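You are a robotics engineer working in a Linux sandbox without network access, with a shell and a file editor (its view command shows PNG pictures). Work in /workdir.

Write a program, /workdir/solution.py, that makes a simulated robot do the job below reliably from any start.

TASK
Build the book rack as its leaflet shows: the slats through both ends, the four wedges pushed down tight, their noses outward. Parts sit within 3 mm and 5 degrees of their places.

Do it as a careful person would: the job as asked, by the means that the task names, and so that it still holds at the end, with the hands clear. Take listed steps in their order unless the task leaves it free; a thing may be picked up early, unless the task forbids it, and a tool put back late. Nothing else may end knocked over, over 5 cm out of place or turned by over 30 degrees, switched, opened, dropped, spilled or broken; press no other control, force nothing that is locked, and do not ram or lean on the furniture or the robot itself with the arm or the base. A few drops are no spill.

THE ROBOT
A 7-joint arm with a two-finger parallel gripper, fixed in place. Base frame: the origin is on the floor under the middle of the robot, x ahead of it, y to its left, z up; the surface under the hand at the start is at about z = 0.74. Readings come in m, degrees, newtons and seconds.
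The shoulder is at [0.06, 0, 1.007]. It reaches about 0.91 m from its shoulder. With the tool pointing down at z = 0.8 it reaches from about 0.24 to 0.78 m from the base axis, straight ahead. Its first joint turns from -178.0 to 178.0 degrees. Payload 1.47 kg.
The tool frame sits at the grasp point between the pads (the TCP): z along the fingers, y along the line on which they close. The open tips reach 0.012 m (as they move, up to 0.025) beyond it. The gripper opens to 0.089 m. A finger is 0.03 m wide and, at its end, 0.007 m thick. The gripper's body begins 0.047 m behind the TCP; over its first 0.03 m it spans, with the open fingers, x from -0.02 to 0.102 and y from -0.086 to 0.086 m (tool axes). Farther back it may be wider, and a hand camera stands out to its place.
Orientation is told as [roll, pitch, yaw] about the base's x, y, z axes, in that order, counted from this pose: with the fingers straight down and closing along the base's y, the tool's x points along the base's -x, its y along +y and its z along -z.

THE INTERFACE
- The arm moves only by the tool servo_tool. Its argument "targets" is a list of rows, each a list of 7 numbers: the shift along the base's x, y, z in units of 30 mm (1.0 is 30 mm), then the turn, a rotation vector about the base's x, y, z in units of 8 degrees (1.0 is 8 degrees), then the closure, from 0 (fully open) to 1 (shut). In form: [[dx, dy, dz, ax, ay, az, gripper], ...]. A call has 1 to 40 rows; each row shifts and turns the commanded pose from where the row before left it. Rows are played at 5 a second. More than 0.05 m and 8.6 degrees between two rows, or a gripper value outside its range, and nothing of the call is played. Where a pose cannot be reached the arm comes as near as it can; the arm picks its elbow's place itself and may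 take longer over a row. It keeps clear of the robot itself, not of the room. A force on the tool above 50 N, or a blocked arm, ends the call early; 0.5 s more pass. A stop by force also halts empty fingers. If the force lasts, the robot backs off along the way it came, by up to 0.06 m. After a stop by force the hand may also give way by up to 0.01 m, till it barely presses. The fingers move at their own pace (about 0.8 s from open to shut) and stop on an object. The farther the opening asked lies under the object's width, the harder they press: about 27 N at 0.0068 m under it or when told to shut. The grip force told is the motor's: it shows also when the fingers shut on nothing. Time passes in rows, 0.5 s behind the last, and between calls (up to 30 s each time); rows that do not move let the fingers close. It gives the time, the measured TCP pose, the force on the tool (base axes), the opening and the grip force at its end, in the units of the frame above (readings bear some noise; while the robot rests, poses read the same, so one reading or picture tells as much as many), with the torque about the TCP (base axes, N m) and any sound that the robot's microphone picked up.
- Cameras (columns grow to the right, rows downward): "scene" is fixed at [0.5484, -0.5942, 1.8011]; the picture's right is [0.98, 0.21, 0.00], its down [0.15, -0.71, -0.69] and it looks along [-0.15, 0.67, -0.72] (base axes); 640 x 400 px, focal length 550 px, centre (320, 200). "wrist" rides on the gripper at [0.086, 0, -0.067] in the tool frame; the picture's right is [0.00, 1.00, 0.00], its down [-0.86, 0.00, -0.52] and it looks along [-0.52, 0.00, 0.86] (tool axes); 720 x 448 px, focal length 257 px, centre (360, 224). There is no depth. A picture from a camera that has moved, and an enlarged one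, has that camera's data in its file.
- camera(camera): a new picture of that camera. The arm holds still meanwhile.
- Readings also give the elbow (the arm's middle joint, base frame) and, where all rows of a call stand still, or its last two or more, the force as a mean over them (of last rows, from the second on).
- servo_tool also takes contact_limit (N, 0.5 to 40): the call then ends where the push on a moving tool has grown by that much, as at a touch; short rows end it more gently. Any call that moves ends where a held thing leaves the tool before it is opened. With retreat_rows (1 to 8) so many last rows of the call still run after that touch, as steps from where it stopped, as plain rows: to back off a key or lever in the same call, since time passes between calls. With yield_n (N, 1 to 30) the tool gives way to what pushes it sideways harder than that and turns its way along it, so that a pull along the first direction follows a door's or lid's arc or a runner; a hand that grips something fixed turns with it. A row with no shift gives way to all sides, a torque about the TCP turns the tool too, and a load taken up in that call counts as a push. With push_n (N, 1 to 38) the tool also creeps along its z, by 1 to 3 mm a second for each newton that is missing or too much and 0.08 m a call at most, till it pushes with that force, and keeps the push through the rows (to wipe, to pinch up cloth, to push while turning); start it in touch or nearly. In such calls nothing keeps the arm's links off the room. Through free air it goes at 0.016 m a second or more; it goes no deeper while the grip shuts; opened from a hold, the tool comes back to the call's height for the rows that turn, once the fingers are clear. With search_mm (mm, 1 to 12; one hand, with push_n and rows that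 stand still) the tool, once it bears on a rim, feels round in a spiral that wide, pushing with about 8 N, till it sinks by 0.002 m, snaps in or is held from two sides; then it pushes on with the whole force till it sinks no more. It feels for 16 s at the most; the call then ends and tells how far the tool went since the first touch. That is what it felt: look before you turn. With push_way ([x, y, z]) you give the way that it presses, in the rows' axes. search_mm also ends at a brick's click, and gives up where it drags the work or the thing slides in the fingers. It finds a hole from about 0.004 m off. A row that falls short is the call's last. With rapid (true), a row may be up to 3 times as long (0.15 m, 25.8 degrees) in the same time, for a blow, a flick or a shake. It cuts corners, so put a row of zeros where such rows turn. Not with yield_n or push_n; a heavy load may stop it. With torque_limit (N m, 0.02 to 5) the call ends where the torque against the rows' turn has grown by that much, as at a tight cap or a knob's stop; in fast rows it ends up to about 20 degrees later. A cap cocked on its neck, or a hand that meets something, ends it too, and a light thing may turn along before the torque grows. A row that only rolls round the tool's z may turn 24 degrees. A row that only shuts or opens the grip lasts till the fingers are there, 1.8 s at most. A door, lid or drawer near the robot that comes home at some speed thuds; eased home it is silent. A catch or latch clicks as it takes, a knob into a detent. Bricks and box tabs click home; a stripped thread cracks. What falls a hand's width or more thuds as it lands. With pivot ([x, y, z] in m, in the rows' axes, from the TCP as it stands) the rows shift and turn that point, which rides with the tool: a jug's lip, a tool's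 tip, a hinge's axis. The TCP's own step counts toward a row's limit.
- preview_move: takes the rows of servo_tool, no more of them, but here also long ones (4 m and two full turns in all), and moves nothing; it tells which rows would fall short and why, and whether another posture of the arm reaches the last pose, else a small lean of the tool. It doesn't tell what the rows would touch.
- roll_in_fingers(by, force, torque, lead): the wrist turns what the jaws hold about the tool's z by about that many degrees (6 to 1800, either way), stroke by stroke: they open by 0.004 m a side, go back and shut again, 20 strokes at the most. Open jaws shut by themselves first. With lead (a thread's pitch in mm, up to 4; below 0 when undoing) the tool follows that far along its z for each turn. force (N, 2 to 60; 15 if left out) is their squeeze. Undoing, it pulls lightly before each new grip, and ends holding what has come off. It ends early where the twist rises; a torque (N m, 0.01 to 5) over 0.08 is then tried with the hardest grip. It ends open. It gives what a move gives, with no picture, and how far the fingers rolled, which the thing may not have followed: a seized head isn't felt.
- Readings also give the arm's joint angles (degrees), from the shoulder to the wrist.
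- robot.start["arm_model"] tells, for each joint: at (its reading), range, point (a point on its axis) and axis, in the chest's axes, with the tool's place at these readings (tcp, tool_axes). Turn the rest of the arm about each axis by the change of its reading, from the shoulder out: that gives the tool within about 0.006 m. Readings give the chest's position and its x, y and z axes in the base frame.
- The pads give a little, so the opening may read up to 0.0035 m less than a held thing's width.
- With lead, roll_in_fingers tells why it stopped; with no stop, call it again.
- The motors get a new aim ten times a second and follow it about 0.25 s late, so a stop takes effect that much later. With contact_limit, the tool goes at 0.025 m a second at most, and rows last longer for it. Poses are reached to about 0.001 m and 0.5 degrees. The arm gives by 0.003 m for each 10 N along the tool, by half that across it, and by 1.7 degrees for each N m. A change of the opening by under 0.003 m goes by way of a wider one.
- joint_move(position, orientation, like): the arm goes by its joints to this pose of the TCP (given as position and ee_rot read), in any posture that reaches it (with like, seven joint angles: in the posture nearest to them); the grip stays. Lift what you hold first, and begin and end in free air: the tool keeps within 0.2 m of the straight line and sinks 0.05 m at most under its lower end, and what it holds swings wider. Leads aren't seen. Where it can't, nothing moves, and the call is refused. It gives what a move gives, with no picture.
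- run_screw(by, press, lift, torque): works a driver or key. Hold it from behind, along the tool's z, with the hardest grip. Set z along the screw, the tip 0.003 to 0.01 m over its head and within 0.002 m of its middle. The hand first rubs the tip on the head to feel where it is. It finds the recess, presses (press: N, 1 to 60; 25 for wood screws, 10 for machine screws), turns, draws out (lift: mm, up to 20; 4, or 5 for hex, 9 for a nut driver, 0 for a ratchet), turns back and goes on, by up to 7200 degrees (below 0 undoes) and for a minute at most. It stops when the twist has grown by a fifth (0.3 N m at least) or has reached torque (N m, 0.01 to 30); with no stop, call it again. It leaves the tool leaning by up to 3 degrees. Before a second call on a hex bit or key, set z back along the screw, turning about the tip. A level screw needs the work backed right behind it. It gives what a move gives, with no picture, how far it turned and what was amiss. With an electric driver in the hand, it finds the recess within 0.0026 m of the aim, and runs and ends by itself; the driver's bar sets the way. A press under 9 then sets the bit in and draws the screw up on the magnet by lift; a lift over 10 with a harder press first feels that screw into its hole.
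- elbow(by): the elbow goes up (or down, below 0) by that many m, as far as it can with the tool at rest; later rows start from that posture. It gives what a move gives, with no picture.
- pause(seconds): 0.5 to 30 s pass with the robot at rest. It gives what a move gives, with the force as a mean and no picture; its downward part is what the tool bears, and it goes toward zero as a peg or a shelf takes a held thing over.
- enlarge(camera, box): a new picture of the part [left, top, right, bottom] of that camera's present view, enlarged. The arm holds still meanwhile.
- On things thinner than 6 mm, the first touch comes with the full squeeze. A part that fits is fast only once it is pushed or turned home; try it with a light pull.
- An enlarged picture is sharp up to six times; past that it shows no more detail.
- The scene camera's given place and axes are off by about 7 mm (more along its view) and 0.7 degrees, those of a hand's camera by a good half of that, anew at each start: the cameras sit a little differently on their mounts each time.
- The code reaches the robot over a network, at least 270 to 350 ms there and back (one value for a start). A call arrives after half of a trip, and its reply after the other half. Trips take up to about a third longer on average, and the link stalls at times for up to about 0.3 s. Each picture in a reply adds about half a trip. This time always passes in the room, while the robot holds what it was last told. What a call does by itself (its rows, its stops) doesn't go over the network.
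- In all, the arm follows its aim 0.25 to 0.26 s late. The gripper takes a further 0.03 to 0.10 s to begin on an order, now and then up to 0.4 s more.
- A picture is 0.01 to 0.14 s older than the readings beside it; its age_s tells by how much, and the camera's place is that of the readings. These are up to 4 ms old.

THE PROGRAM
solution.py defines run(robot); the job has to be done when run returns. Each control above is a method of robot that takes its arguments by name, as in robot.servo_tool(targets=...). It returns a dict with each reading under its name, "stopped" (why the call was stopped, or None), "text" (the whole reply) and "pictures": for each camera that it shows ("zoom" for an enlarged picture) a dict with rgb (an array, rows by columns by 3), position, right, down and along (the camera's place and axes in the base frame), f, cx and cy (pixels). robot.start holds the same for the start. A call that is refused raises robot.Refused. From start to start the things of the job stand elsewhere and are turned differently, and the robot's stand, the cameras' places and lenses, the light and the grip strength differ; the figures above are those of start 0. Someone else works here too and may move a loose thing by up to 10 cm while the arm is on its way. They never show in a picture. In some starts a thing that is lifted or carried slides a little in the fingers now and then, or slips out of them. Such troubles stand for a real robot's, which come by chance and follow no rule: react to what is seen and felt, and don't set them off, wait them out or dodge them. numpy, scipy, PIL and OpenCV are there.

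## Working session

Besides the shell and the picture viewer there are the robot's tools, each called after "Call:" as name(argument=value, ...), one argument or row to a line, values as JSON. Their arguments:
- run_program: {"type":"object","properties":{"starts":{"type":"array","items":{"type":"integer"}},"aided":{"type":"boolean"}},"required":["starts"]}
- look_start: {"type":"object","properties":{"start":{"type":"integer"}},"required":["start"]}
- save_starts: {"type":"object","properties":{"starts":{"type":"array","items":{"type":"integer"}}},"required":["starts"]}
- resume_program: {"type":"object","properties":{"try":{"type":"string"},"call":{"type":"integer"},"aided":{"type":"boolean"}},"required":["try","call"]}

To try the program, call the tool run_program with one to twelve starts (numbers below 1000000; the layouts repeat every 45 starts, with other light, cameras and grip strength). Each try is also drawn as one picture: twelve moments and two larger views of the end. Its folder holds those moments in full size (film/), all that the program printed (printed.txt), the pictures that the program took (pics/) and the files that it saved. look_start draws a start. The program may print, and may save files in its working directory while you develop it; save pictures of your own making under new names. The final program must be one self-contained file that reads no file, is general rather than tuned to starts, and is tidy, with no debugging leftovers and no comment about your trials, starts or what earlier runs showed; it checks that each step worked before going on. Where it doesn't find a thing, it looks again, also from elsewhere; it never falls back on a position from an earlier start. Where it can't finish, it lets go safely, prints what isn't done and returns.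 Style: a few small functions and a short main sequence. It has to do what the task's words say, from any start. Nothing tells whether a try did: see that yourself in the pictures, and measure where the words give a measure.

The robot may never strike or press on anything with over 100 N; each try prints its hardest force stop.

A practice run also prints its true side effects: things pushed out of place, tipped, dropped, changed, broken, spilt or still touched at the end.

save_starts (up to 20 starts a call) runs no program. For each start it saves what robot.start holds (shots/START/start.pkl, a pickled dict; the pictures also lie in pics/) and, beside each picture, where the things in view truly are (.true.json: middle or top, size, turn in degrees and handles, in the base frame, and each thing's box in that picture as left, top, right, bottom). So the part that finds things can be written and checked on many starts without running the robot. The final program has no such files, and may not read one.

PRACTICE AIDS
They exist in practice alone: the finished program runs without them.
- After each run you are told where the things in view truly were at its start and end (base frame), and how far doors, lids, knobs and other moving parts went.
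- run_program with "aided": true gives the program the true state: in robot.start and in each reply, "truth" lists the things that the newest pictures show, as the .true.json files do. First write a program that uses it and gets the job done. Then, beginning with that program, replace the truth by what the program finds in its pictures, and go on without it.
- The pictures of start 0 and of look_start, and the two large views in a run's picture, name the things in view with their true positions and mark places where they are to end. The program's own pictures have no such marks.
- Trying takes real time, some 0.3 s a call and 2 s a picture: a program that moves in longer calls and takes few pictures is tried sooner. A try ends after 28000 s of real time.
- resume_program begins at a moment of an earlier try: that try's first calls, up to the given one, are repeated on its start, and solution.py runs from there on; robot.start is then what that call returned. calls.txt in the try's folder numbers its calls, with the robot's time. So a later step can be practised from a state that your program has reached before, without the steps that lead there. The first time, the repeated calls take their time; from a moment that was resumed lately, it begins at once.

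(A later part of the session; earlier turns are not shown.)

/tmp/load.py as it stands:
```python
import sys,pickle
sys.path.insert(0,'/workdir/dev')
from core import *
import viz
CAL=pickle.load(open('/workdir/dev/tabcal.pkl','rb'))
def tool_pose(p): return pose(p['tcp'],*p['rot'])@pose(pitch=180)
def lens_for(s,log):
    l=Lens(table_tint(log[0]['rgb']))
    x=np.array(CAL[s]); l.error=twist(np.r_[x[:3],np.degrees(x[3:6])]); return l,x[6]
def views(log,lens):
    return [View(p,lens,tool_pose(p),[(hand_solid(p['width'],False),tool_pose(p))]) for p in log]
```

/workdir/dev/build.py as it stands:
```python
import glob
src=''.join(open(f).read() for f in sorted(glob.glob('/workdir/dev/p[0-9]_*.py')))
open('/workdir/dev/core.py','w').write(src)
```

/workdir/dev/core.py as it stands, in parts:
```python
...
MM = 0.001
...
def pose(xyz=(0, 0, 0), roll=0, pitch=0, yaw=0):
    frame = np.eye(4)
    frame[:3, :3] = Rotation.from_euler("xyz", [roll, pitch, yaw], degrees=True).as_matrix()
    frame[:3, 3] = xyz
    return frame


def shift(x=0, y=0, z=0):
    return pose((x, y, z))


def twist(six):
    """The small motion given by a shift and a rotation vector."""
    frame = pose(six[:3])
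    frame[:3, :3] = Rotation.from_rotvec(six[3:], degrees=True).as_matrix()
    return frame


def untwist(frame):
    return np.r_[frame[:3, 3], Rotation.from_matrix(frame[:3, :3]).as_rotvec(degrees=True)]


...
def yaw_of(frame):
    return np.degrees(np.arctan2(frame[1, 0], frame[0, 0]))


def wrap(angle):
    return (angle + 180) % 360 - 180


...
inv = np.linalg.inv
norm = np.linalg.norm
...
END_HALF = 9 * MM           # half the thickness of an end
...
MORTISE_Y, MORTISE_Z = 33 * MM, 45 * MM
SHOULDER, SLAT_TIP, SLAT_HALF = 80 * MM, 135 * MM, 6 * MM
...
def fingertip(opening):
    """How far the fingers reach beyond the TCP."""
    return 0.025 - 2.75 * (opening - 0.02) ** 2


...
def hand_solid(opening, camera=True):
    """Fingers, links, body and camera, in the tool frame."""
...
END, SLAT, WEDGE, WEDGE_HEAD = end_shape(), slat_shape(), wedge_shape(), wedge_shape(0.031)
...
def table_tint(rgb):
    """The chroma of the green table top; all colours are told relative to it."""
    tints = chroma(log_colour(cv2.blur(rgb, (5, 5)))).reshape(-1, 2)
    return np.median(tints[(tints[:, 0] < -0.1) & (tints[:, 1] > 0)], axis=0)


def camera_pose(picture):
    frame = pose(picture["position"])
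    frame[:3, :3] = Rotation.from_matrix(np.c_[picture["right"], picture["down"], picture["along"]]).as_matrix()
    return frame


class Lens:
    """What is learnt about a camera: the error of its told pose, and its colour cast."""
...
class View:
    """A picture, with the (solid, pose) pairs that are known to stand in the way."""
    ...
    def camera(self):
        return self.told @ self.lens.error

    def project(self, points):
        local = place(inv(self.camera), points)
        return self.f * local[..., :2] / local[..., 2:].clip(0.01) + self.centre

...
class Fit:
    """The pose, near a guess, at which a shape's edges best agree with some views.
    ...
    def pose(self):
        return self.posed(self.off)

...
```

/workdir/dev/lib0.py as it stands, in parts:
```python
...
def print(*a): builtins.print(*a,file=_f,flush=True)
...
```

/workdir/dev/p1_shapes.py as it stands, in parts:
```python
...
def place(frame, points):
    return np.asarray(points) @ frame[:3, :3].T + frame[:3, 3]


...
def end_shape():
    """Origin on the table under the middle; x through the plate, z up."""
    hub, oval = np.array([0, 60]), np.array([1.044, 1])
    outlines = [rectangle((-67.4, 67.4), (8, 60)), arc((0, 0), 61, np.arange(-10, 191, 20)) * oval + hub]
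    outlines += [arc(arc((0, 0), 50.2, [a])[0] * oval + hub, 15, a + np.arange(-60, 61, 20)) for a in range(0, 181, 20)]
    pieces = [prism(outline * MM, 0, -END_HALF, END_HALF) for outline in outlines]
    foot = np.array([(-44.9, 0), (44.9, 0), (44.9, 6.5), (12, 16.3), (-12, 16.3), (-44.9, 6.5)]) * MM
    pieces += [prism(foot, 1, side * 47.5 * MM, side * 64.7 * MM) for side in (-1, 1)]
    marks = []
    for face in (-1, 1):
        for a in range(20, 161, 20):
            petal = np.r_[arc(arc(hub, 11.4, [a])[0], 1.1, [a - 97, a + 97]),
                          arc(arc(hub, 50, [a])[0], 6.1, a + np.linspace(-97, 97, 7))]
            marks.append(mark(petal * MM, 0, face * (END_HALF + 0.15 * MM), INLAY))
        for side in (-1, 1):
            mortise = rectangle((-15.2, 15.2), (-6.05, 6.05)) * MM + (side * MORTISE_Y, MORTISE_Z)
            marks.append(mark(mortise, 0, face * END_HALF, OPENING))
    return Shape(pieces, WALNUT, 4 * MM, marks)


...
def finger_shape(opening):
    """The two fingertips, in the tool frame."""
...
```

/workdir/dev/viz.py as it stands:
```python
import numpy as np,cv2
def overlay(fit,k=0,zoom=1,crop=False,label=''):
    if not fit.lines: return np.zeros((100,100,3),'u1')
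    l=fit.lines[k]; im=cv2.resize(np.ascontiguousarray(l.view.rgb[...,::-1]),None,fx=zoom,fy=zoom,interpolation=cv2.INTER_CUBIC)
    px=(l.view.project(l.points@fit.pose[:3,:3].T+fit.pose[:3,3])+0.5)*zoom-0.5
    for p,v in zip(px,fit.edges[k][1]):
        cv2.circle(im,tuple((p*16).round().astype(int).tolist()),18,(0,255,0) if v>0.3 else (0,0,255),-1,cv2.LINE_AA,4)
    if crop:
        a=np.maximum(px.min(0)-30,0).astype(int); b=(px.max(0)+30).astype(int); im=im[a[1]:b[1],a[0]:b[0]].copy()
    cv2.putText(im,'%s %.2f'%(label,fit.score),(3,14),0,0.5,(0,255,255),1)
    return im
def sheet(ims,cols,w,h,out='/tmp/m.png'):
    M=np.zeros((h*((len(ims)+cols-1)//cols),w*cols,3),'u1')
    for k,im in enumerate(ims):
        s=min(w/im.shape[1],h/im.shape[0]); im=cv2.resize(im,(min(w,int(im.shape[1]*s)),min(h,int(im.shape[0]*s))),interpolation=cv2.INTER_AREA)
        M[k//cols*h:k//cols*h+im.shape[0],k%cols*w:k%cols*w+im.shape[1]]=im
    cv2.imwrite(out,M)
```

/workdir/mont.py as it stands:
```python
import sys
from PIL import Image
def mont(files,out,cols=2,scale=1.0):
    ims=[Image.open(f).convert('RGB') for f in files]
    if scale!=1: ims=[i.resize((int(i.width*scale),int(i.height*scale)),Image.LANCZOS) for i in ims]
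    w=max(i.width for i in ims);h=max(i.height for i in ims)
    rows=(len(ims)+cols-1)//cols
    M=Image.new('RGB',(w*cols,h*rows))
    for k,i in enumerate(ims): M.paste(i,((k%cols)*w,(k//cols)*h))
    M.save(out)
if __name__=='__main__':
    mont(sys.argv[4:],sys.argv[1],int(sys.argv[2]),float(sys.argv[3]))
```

View /tmp/m.png

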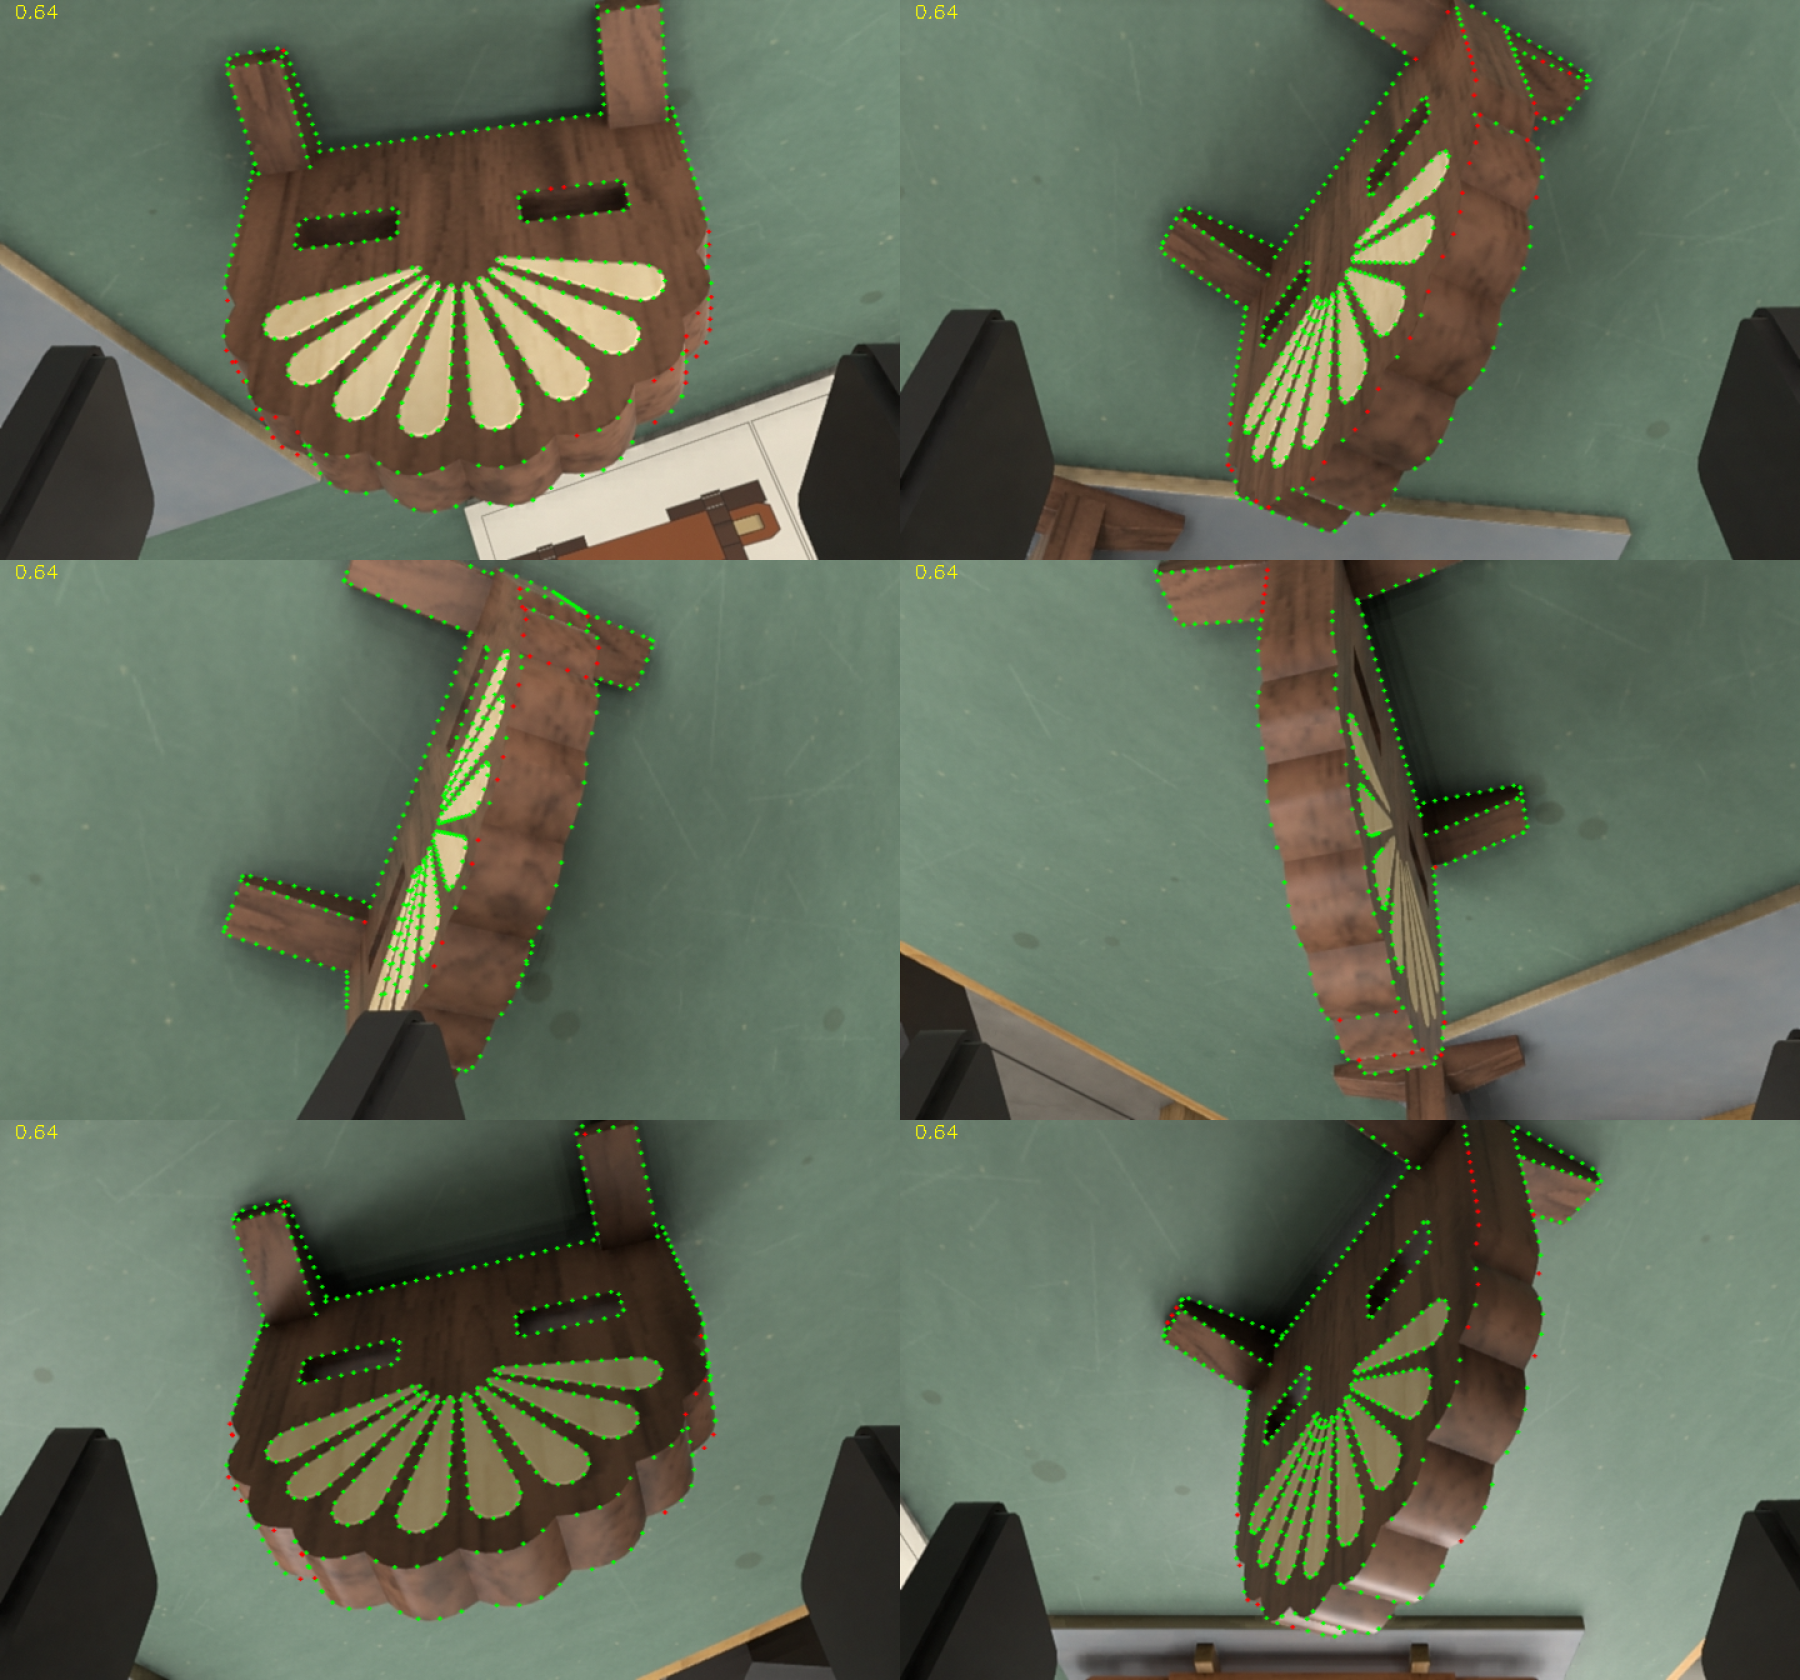

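```bash
cd /workdir/dev; sed -i 's/np.array(\[1.044, 1\])/np.array([1.04, 1])/; s/50.2, \[a\]/50.1, [a]/; s/side \* 47.5 \* MM/side * 47.3 * MM/; s/(-44.9, 0), (44.9, 0), (44.9, 6.5), (12, 16.3), (-12, 16.3), (-44.9, 6.5)/(-44.8, 0.4), (44.8, 0.4), (44.8, 6.7), (12, 16.3), (-12, 16.3), (-44.8, 6.7)/; s/11.4, \[a\]/11.2, [a]/' p1_shapes.py; python3 build.py
python3 - <<'E'
import pickle,numpy as np
C=pickle.load(open('/workdir/dev/tabcal.pkl','rb'))
C[11]=np.r_[np.array([-2.66,1.03,1.3])*1e-3,np.radians([.045,-.31,.18]),0.00087]
C[17]=np.r_[np.array([-.19,.36,1.2])*1e-3,np.radians([.295,-.46,.39]),0.0007]
C[1]=np.r_[np.array([2.68,-1.14,-1.98])*1e-3,np.radians([.09,-.44,.15]),0.0014]
pickle.dump(C,open('/workdir/dev/tabcal.pkl','wb'))
E
cat > /tmp/b.py <<'E'
exec(open('/tmp/load.py').read())
ims=[]
for s in (11,17,12):
    log=pickle.load(open(f'/workdir/runs/010_start{s}/log.pkl','rb'))
    lens,dz=lens_for(s,log)
    for p in [p for p in log if p['tag']=='fing'][1::2][1:4:2]:
        v=View(p,lens); T=tool_pose(p); F=finger_shape(p['width']); print(p['width'],p['f'])
        im=np.ascontiguousarray(v.rgb[...,::-1]); im=(255*(im/255.)**0.45).astype('u1'); im=cv2.resize(im,None,fx=1.25,fy=1.25,interpolation=cv2.INTER_CUBIC)
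        for q in (v.project(place(T,F.points))+.5)*1.25-.5: cv2.circle(im,tuple(q.round().astype(int).tolist()),1,(0,0,255),-1)
        ims.append(im)
viz.sheet(ims,2,900,560)
E
rm -f /tmp/m.png; python3 /tmp/b.py
```

```text
0.062 643.6
0.0119 1029.7
0.062 640.7
0.0119 1029.7
0.0621 640.7
0.012 1029.7
```

View /tmp/m.png

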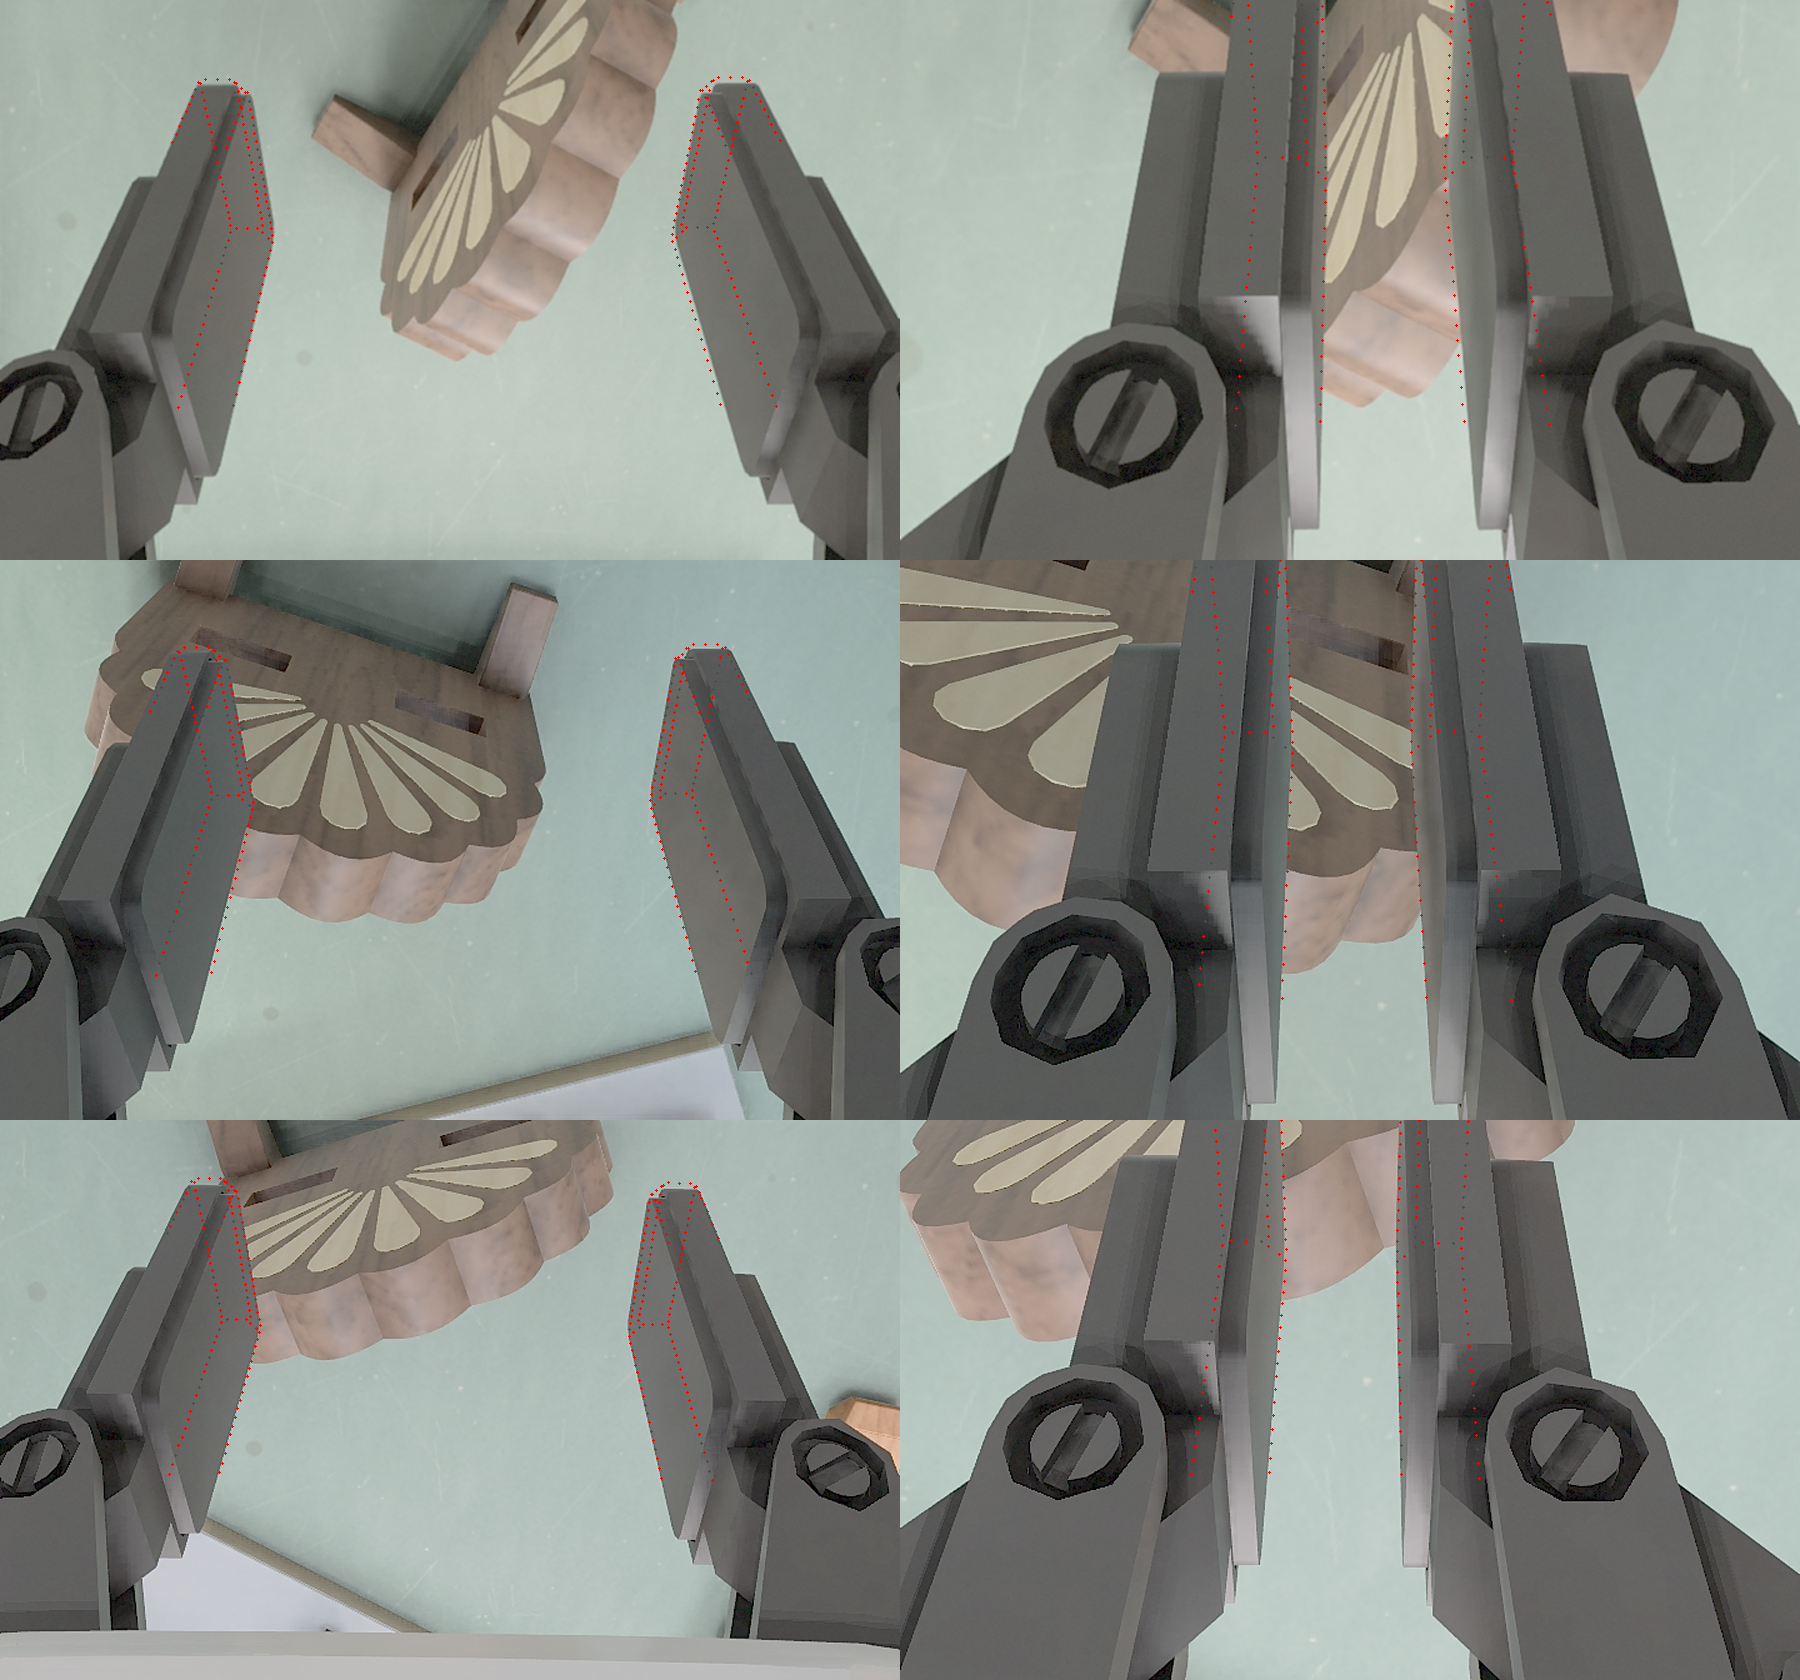

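```bash
cd /workdir; rm -f /tmp/m.png; python3 mont.py /tmp/m.png 2 1.3 shots/11/pics/000_scene.png shots/17/pics/000_scene.png; python3 - <<'E'
import json,pickle
for s in (11,17):
    d=json.load(open(f'/workdir/shots/{s}/pics/000_scene.true.json'))
    for t in (d if isinstance(d,list) else d.get('things',d)): print({k:t[k] for k in t if k in('name','centre','yaw','tilt','size')} if isinstance(t,dict) else t)
s=pickle.load(open('/workdir/shots/11/start.pkl','rb')); print({k:v for k,v in s['pictures']['wrist'].items() if k!='rgb'}); print(s.keys())
E
```

```text
{'name': 'rack end', 'centre': [0.357, 0.375, 0.802], 'size': [0.09, 0.135, 0.124], 'yaw': -159.0, 'tilt': 0}
{'name': 'rack end', 'centre': [0.435, 0.126, 0.811], 'size': [0.09, 0.135, 0.124], 'yaw': 24.0, 'tilt': 0}
{'name': 'slat', 'centre': [0.068, 0.64, 0.767], 'size': [0.27, 0.042, 0.012], 'yaw': 51.0, 'tilt': 0}
{'name': 'slat', 'centre': [0.134, 0.587, 0.767], 'size': [0.27, 0.042, 0.012], 'yaw': 51.0, 'tilt': 0}
{'name': 'wedge', 'centre': [0.524, 0.064, 0.782], 'size': [0.025, 0.012, 0.064], 'yaw': -47.0, 'tilt': 1}
{'name': 'wedge', 'centre': [0.564, 0.102, 0.782], 'size': [0.025, 0.012, 0.064], 'yaw': -47.0, 'tilt': 1}
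{'name': 'wedge', 'centre': [0.605, 0.139, 0.782], 'size': [0.025, 0.012, 0.064], 'yaw': -47.0, 'tilt': 1}
{'name': 'wedge', 'centre': [0.645, 0.177, 0.782], 'size': [0.025, 0.012, 0.064], 'yaw': -47.0, 'tilt': 1}
{'name': 'slat board', 'centre': [0.101, 0.614, 0.75], 'size': [0.18, 0.3, 0.021], 'yaw': -39.0, 'tilt': 0}
{'name': 'duster', 'centre': [-0.115, 0.732, 0.758]}
{'name': 'rack end', 'centre': [0.377, 0.424, 0.802], 'size': [0.09, 0.135, 0.124], 'yaw': 123.0, 'tilt': 0}
{'name': 'rack end', 'centre': [0.404, 0.219, 0.811], 'size': [0.09, 0.135, 0.124], 'yaw': -133.0, 'tilt': 0}
{'name': 'slat', 'centre': [0.066, 0.594, 0.767], 'size': [0.27, 0.042, 0.012], 'yaw': 71.0, 'tilt': 0}
{'name': 'slat', 'centre': [0.146, 0.567, 0.767], 'size': [0.27, 0.042, 0.012], 'yaw': 71.0, 'tilt': 0}
{'name': 'wedge', 'centre': [0.443, 0.095, 0.782], 'size': [0.025, 0.012, 0.064], 'yaw': -51.0, 'tilt': 1}
{'name': 'wedge', 'centre': [0.486, 0.13, 0.782], 'size': [0.025, 0.012, 0.064], 'yaw': -51.0, 'tilt': 1}
{'name': 'wedge', 'centre': [0.528, 0.164, 0.782], 'size': [0.025, 0.012, 0.064], 'yaw': -51.0, 'tilt': 1}
{'name': 'wedge', 'centre': [0.571, 0.199, 0.782], 'size': [0.025, 0.012, 0.064], 'yaw': -51.0, 'tilt': 1}
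{'name': 'slat board', 'centre': [0.106, 0.58, 0.75], 'size': [0.18, 0.3, 0.021], 'yaw': -19.0, 'tilt': 0}
{'position': array([-0.0219,  0.4773,  1.1492]), 'right': array([1.4e-03, 1.0e+00, 4.0e-04]), 'down': array([ 0.8562, -0.0014,  0.5167]), 'along': array([ 5.167e-01, -4.000e-04, -8.562e-01]), 'f': 257.4, 'cx': 360.0, 'cy': 224.0, 'age_s': 0.055}
dict_keys(['stopped', 'text', 'time_s', 'position', 'ee_rot', 'wrist_force', 'ft_torque', 'width', 'gripper_force', 'joint angles', 'elbow', 'chest position', 'chest axes', 'pictures', 'arm_model'])
```

View /tmp/m.png

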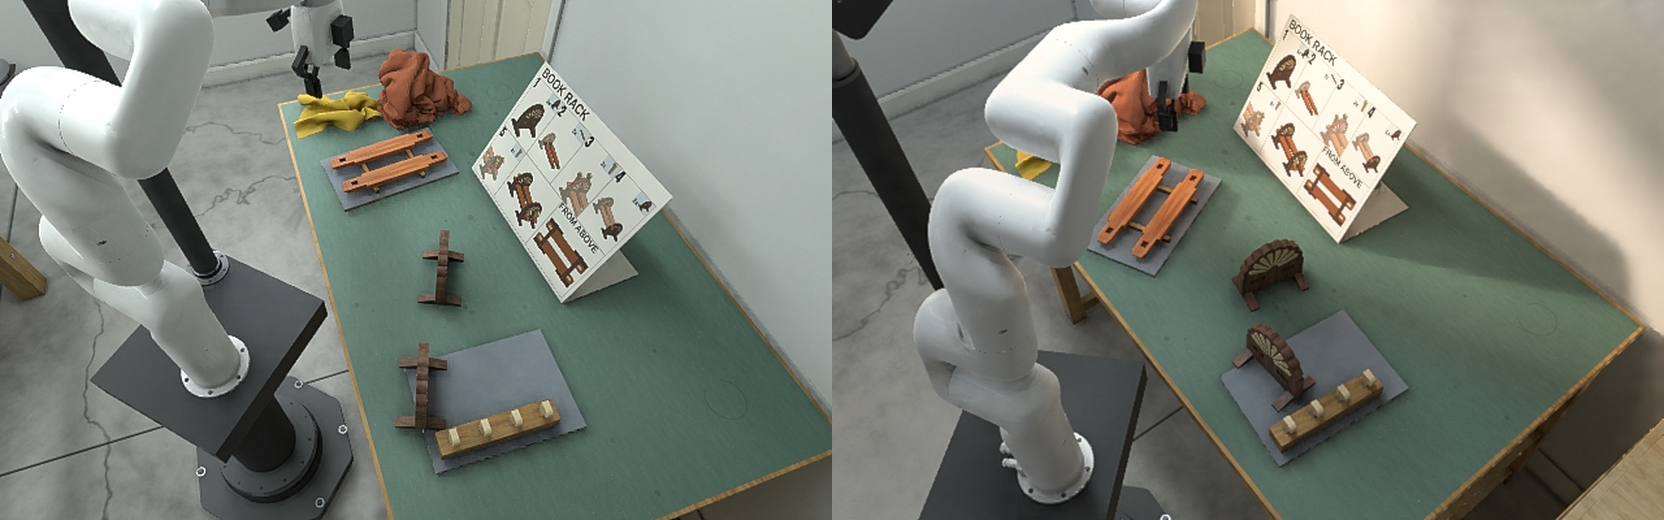

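```bash
cd /workdir/dev; cat > p3_arm.py <<'E'


# ---------------------------------------------------------------- the arm

DOWN = pose(pitch=180)
SHOULDER_AT = np.array([0.06, 0.0, 1.007])
FULL_OPENING = 0.089


class Trouble(Exception):
    """A step went wrong; looking again may mend it."""


def tool_pose(xyz, yaw, pitch=0, roll=0):
    """The fingers point down; yaw is the heading along which the wrist camera looks."""
    return pose(xyz, roll, pitch, yaw) @ DOWN


def bearing(point):
    return np.degrees(np.arctan2(point[1] - SHOULDER_AT[1], point[0] - SHOULDER_AT[0]))


def wrist_turn(tool):
    """About what the last joint reads at that pose."""
    return wrap(bearing(tool[:3, 3]) - 180 - yaw_of(tool @ DOWN))


def coordinates(tool):
    """Place, yaw, pitch and roll of a tool pose, with the yaw wound as the wrist can reach it."""
    roll, pitch, _ = Rotation.from_matrix((tool @ DOWN)[:3, :3]).as_euler("xyz", degrees=True)
    return np.r_[tool[:3, 3], bearing(tool[:3, 3]) - 180 - wrist_turn(tool), pitch, roll]


def difference(goal, frame):
    """The shift, and the turn about the base's axes, that bring a frame to a goal."""
    return np.r_[goal[:3, 3] - frame[:3, 3], untwist(goal @ inv(frame))[3:]]


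def moved(frame, six):
    result = twist(six) @ frame
    result[:3, 3] = frame[:3, 3] + six[:3]
    return result


class Arm:
    def __init__(self, robot):
        self.robot, self.reading, self.closure = robot, robot.start, 0.0
        self.aim = self.tool
        picture = robot.start["pictures"]["wrist"]
        self.mount = inv(self.tool) @ camera_pose(picture)
        self.lens = Lens(table_tint(picture["rgb"]))

    @property
    def tool(self):
        return pose(self.reading["position"], *self.reading["ee_rot"]) @ DOWN

    @property
    def force(self):
        return np.array(self.reading["wrist_force"])

    def play(self, frames, **limits):
        """Pass through the frames; returns why that was cut short, or None."""
        rows = [[*map(float, difference(b, a) / ([0.03] * 3 + [8] * 3)), self.closure]
                for a, b in zip([self.aim] + frames, frames)]
        for first in range(0, len(rows), 40):
            self.reading = self.robot.servo_tool(targets=rows[first:first + 40], **limits)
            if self.reading["stopped"] or "out of reach" in self.reading["text"]:
                self.aim = self.tool
                return self.reading["stopped"] or "out of reach"
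        self.aim = frames[-1]
        return None

    def move(self, goal, speed=0.2, rest=0, **limits):
        """Go along a straight line, easing in and out."""
        start, end = coordinates(self.aim), coordinates(goal)
        count = int(np.ceil(1.57 * max(5 * norm(end[:3] - start[:3]) / speed, norm(end[3:] - start[3:]) / 8.3, 0.1)))
        shares = np.r_[(1 - np.cos(np.pi * np.arange(1, count + 1) / count)) / 2, np.ones(rest)]
        return self.play([tool_pose(c[:3], *c[3:]) for c in start + np.outer(shares, end - start)], **limits)

    def settle(self, goal, tolerance=0.3 * MM):
        """Take out what friction in the joints leaves between the tool and its goal."""
        for _ in range(5):
            error = difference(goal, self.tool)
            if norm(error[:3]) < tolerance and norm(error[3:]) < 0.2:
                return
            self.play([moved(self.aim, 0.8 * error)] * 2)

    def set_opening(self, opening):
        self.closure = float(np.clip(1 - opening / FULL_OPENING, 0, 1))
        self.play([self.aim] * 2)

    def view(self, picture):
        tool = camera_pose(picture) @ inv(self.mount)
        return View(picture, self.lens, tool, [(hand_solid(self.reading["width"], camera=False), tool)])

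    def wide_view(self):
        return self.view(self.robot.camera(camera="wrist")["pictures"]["wrist"])

    def close_view(self, points):
        """An enlarged picture of the part of the wrist camera's view that holds those points."""
        wide = self.robot.start["pictures"]["wrist"]
        size = np.array(wide["rgb"].shape[1::-1])
        local = place(inv(self.tool @ self.mount @ self.lens.error), points)
        pixels = np.clip(wide["f"] * local[:, :2] / local[:, 2:].clip(0.01) + size / 2, 0, size)
        half = size / 2 * np.clip((np.ptp(pixels, axis=0) / size).max() * 1.1, 1 / 6, 1)
        middle = np.clip((pixels.min(0) + pixels.max(0)) / 2, half, size - half)
        box = [int(round(edge)) for edge in np.r_[middle - half, middle + half]]
        return self.view(self.robot.enlarge(camera="wrist", box=box)["pictures"]["zoom"])

    def facing(self, target, distance, yaw, down, pitch=0):
        """The tool pose that has the camera so far from the target, looking so many degrees down at it."""
        tool = tool_pose(np.zeros(3), yaw, pitch)
        eye = target - distance * pose(pitch=down, yaw=yaw)[:3, 0]
        return tool_pose(eye - (tool @ self.mount)[:3, 3], yaw, pitch)
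E
python3 build.py
cat > exp.py <<'E'
import sys,pickle,builtins
sys.path.insert(0,'/workdir/dev')
from core import *
import core,viz
_f=open('log.txt','w')
def print(*a): builtins.print(*a,file=_f,flush=True)
SC=np.array([1e3,1e3,1e3,1,1,1])
def fmt(x): return np.array2string(np.asarray(x),precision=2,suppress_small=True,max_line_width=200)
CAL=pickle.load(open('/workdir/dev/tabcal.pkl','rb'))
class DArm(Arm):
    n=0;ncall=0
    def __init__(s,robot,start):
        s.robot,s.reading,s.closure=robot,robot.start,0.0
        s.aim=s.tool
        s0=pickle.load(open(f'/workdir/shots/{start}/start.pkl','rb')); p=s0['pictures']['wrist']
        s.mount=inv(pose(s0['position'],*s0['ee_rot'])@DOWN)@camera_pose(p)
        s.lens=Lens(table_tint(s0['pictures']['scene']['rgb'])); x=CAL[start]; s.lens.error=twist(np.r_[x[:3],np.degrees(x[3:6])])
        if 'pictures' not in robot.start or 'wrist' not in robot.start['pictures']: robot.start['pictures']=s0['pictures']
        s.truth0=robot.start.get('truth'); s.log=[]
    def play(s,frames,**k):
        r=super().play(frames,**k); d=s.reading
        print('t%.0f n%d'%(d['time_s'],len(frames)),'at',fmt(coordinates(s.tool)*SC),'err',fmt(difference(s.tool,frames[-1])*SC),'F',d['wrist_force'],d['ft_torque'],'w',d['width'],d['gripper_force'],r or '',k or '')
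        if r or 'sound' in d['text'] or 'heard' in d['text']: print('   ',d['text'][:400].replace('\n',' | '))
        return r
    def view(s,p):
        v=super().view(p); s.log.append(dict(p,tool=v.tool,width=s.reading['width'])); return v
    def save(s): pickle.dump(s.log,open('log.pkl','wb'))
    def truth(s,name=None):
        r=s.robot.camera(camera='scene'); T=r.get('truth') or []
        for t in T:
            if t['name'] in('slat','rack end','wedge'): print('   truth',t['name'],t['centre'],t['yaw'],t['tilt'],t['foot_top_z'])
        return T
def fit(shape,guess,views,spread,label='',**k):
    f=Fit(shape,guess,views,spread,**k); DArm.n+=1
    print('fit',DArm.n,label,'score %.2f'%f.score,'off',fmt(untwist(inv(guess)@f.pose)*SC),'pose',fmt(f.pose[:3,3]*1e3),fmt(Rotation.from_matrix(f.pose[:3,:3]).as_euler('xyz',degrees=True)))
    for k in range(len(f.lines)): cv2.imwrite('fit%03d_%d.png'%(DArm.n,k),viz.overlay(f,k,label=str(DArm.n)+label))
    return f
def up(frame,dz): return shift(z=dz)@frame
def travel(a,goal,z=0.98):
    if a.aim[2,3]<z: a.move(up(a.aim,z-a.aim[2,3]))
    a.move(up(goal,max(0,z-goal[2,3])))
    if goal[2,3]<z: a.move(goal)
def best(*tools): return min(tools,key=lambda t:abs(wrist_turn(t)))
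E
cat > ../solution.py <<'E'
import sys
sys.path.insert(0,'/workdir/dev')
from exp import *
def run(robot):
    a=DArm(robot,11)
    T=robot.start['truth']
    E=[t for t in T if t['name']=='rack end']; S=[t for t in T if t['name']=='slat']
    e=E[0]; end=pose((*e['centre'][:2],.7405),yaw=e['yaw'])
    grip=best(*[tool_pose(place(end,(0,0,.105)),e['yaw']+s) for s in(90,-90)])
    a.set_opening(.05)
    travel(a,up(grip,.1))
    v=a.close_view(place(end,END.corners)); a.lens.tint=table_tint(v.rgb)
    f=fit(END,end,[v],[2,2,1,1,1,2],'end'); end=f.pose
    a.move(grip,speed=.1); a.settle(grip); a.set_opening(0)
    held=inv(a.tool)@end
    a.move(up(a.aim,.05),speed=.1,rest=3)
    site=pose((.417,.29,.7405),yaw=135)
    goal=best(site@inv(held),site@pose(yaw=180)@inv(held))
    a.move(up(goal,.05)); a.move(up(goal,.004),speed=.1)
    a.move(up(goal,-.003),contact_limit=4); a.set_opening(.06)
    a.move(up(a.aim,.1))
    end=site
    for s,side in zip(S[::-1],(1,-1)):
        slat=pose(s['centre'],yaw=s['yaw'])
        if abs(wrist_turn(tool_pose(s['centre'],s['yaw'])))>90: slat=slat@pose(yaw=180)
        rel=tool_pose((0,0,fingertip(.042)-.006),0)
        a.set_opening(.06)
        travel(a,up(slat@rel,.1))
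        v=a.close_view(place(slat,SLAT.corners)); slat=fit(SLAT,slat,[v],[2,2,1,1,1,2],'slat').pose
        a.move(slat@rel,speed=.1); a.settle(slat@rel); a.set_opening(0)
        held=inv(a.tool)@slat
        a.move(up(a.aim,.05),speed=.1,rest=3)
        seat=lambda out: end@shift(END_HALF+SHOULDER+out,side*MORTISE_Y,MORTISE_Z)@pose(yaw=180)
        travel(a,seat(.07)@inv(held))
        for out in (.06,.057,.05,.044,.035,.025,.012,.0,-.002,None):
            vs=[a.close_view(place(a.tool@held,SLAT.corners[SLAT.corners[:,0]>.075])),a.close_view(place(end,END.corners))]
            t=vs[0].tool
            f=fit(SLAT,t@held,vs,[1,.3,1,.3,1,.3],'held',blockers=[(END,end)]); held=inv(t)@f.pose
            end=fit(END,end,vs,[2,2,.5,.3,1,1],'end',blockers=[(SLAT,f.pose)]).pose
            print('  slat in mortise frame',fmt(untwist(inv(seat(0))@f.pose)*SC),'tip',fmt(place(inv(seat(0))@f.pose,(.125,0,0))*1e3))
            if out is None: break
            goal=seat(out)@inv(held)
            a.move(moved(a.aim,difference(goal,a.tool)),speed=.015,rest=3)
            if out>.045: a.settle(goal)
        a.set_opening(.052)
        a.move(up(a.aim,.06),speed=.05)
        vs=[a.close_view(place(a.tool@held@shift(z=-.06),SLAT.corners)),a.close_view(place(end,END.corners))]
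        f=fit(SLAT,seat(0),vs,[2,1,2,1,2,1],'free',blockers=[(END,end)])
        end=fit(END,end,vs,[2,2,.5,.3,2,1],'end',blockers=[(SLAT,f.pose)]).pose
        print('  slat in mortise frame',fmt(untwist(inv(seat(0))@f.pose)*SC))
        a.truth()
    a.save()
E
```

```text
(no output)
```

Call:
run_program(
  starts=[11],
  aided=true,
)

```text
start 11: the program ran to its end; ended at 210 s after 147 calls; force stops 0; side effects: none; picture: runs/011_start11/film.png
truly, at the start (base frame, m): rack end middle [0.357, 0.375, 0.802], turned -159.0 degrees; rack end middle [0.435, 0.126, 0.811], turned 24.0 degrees; slat middle [0.068, 0.64, 0.767], turned 51.0 degrees; slat middle [0.134, 0.587, 0.767], turned 51.0 degrees; wedge middle [0.524, 0.064, 0.782], turned -47.0 degrees; wedge middle [0.564, 0.102, 0.782], turned -47.0 degrees; wedge middle [0.605, 0.139, 0.782], turned -47.0 degrees; wedge middle [0.645, 0.177, 0.782], turned -47.0 degrees; slat board middle [0.101, 0.614, 0.75], turned -39.0 degrees; duster middle [-0.115, 0.732, 0.758], its own corners [[-0.116, 0.819, 0.741], [-0.004, 0.764, 0.753], [-0.161, 0.6, 0.741], [-0.22, 0.778, 0.741]], 34% lying open
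truly, at the end (base frame, m): rack end middle [0.436, 0.257, 0.807], turned 132.0 degrees; rack end middle [0.445, 0.114, 0.811], turned 23.0 degrees; slat middle [0.378, 0.363, 0.774], turned 135.0 degrees; slat middle [0.344, 0.31, 0.776], turned 132.0 degrees; wedge middle [0.533, 0.049, 0.782], turned -48.0 degrees; wedge middle [0.574, 0.086, 0.782], turned -48.0 degrees; wedge middle [0.614, 0.123, 0.782], turned -48.0 degrees; wedge middle [0.655, 0.16, 0.782], turned -48.0 degrees; book rack leaflet middle [0.508, 0.638, 0.873], turned -41.0 degrees; wedge board middle [0.562, 0.166, 0.759], turned -48.0 degrees; slat board middle [0.101, 0.614, 0.75], turned -39.0 degrees
```

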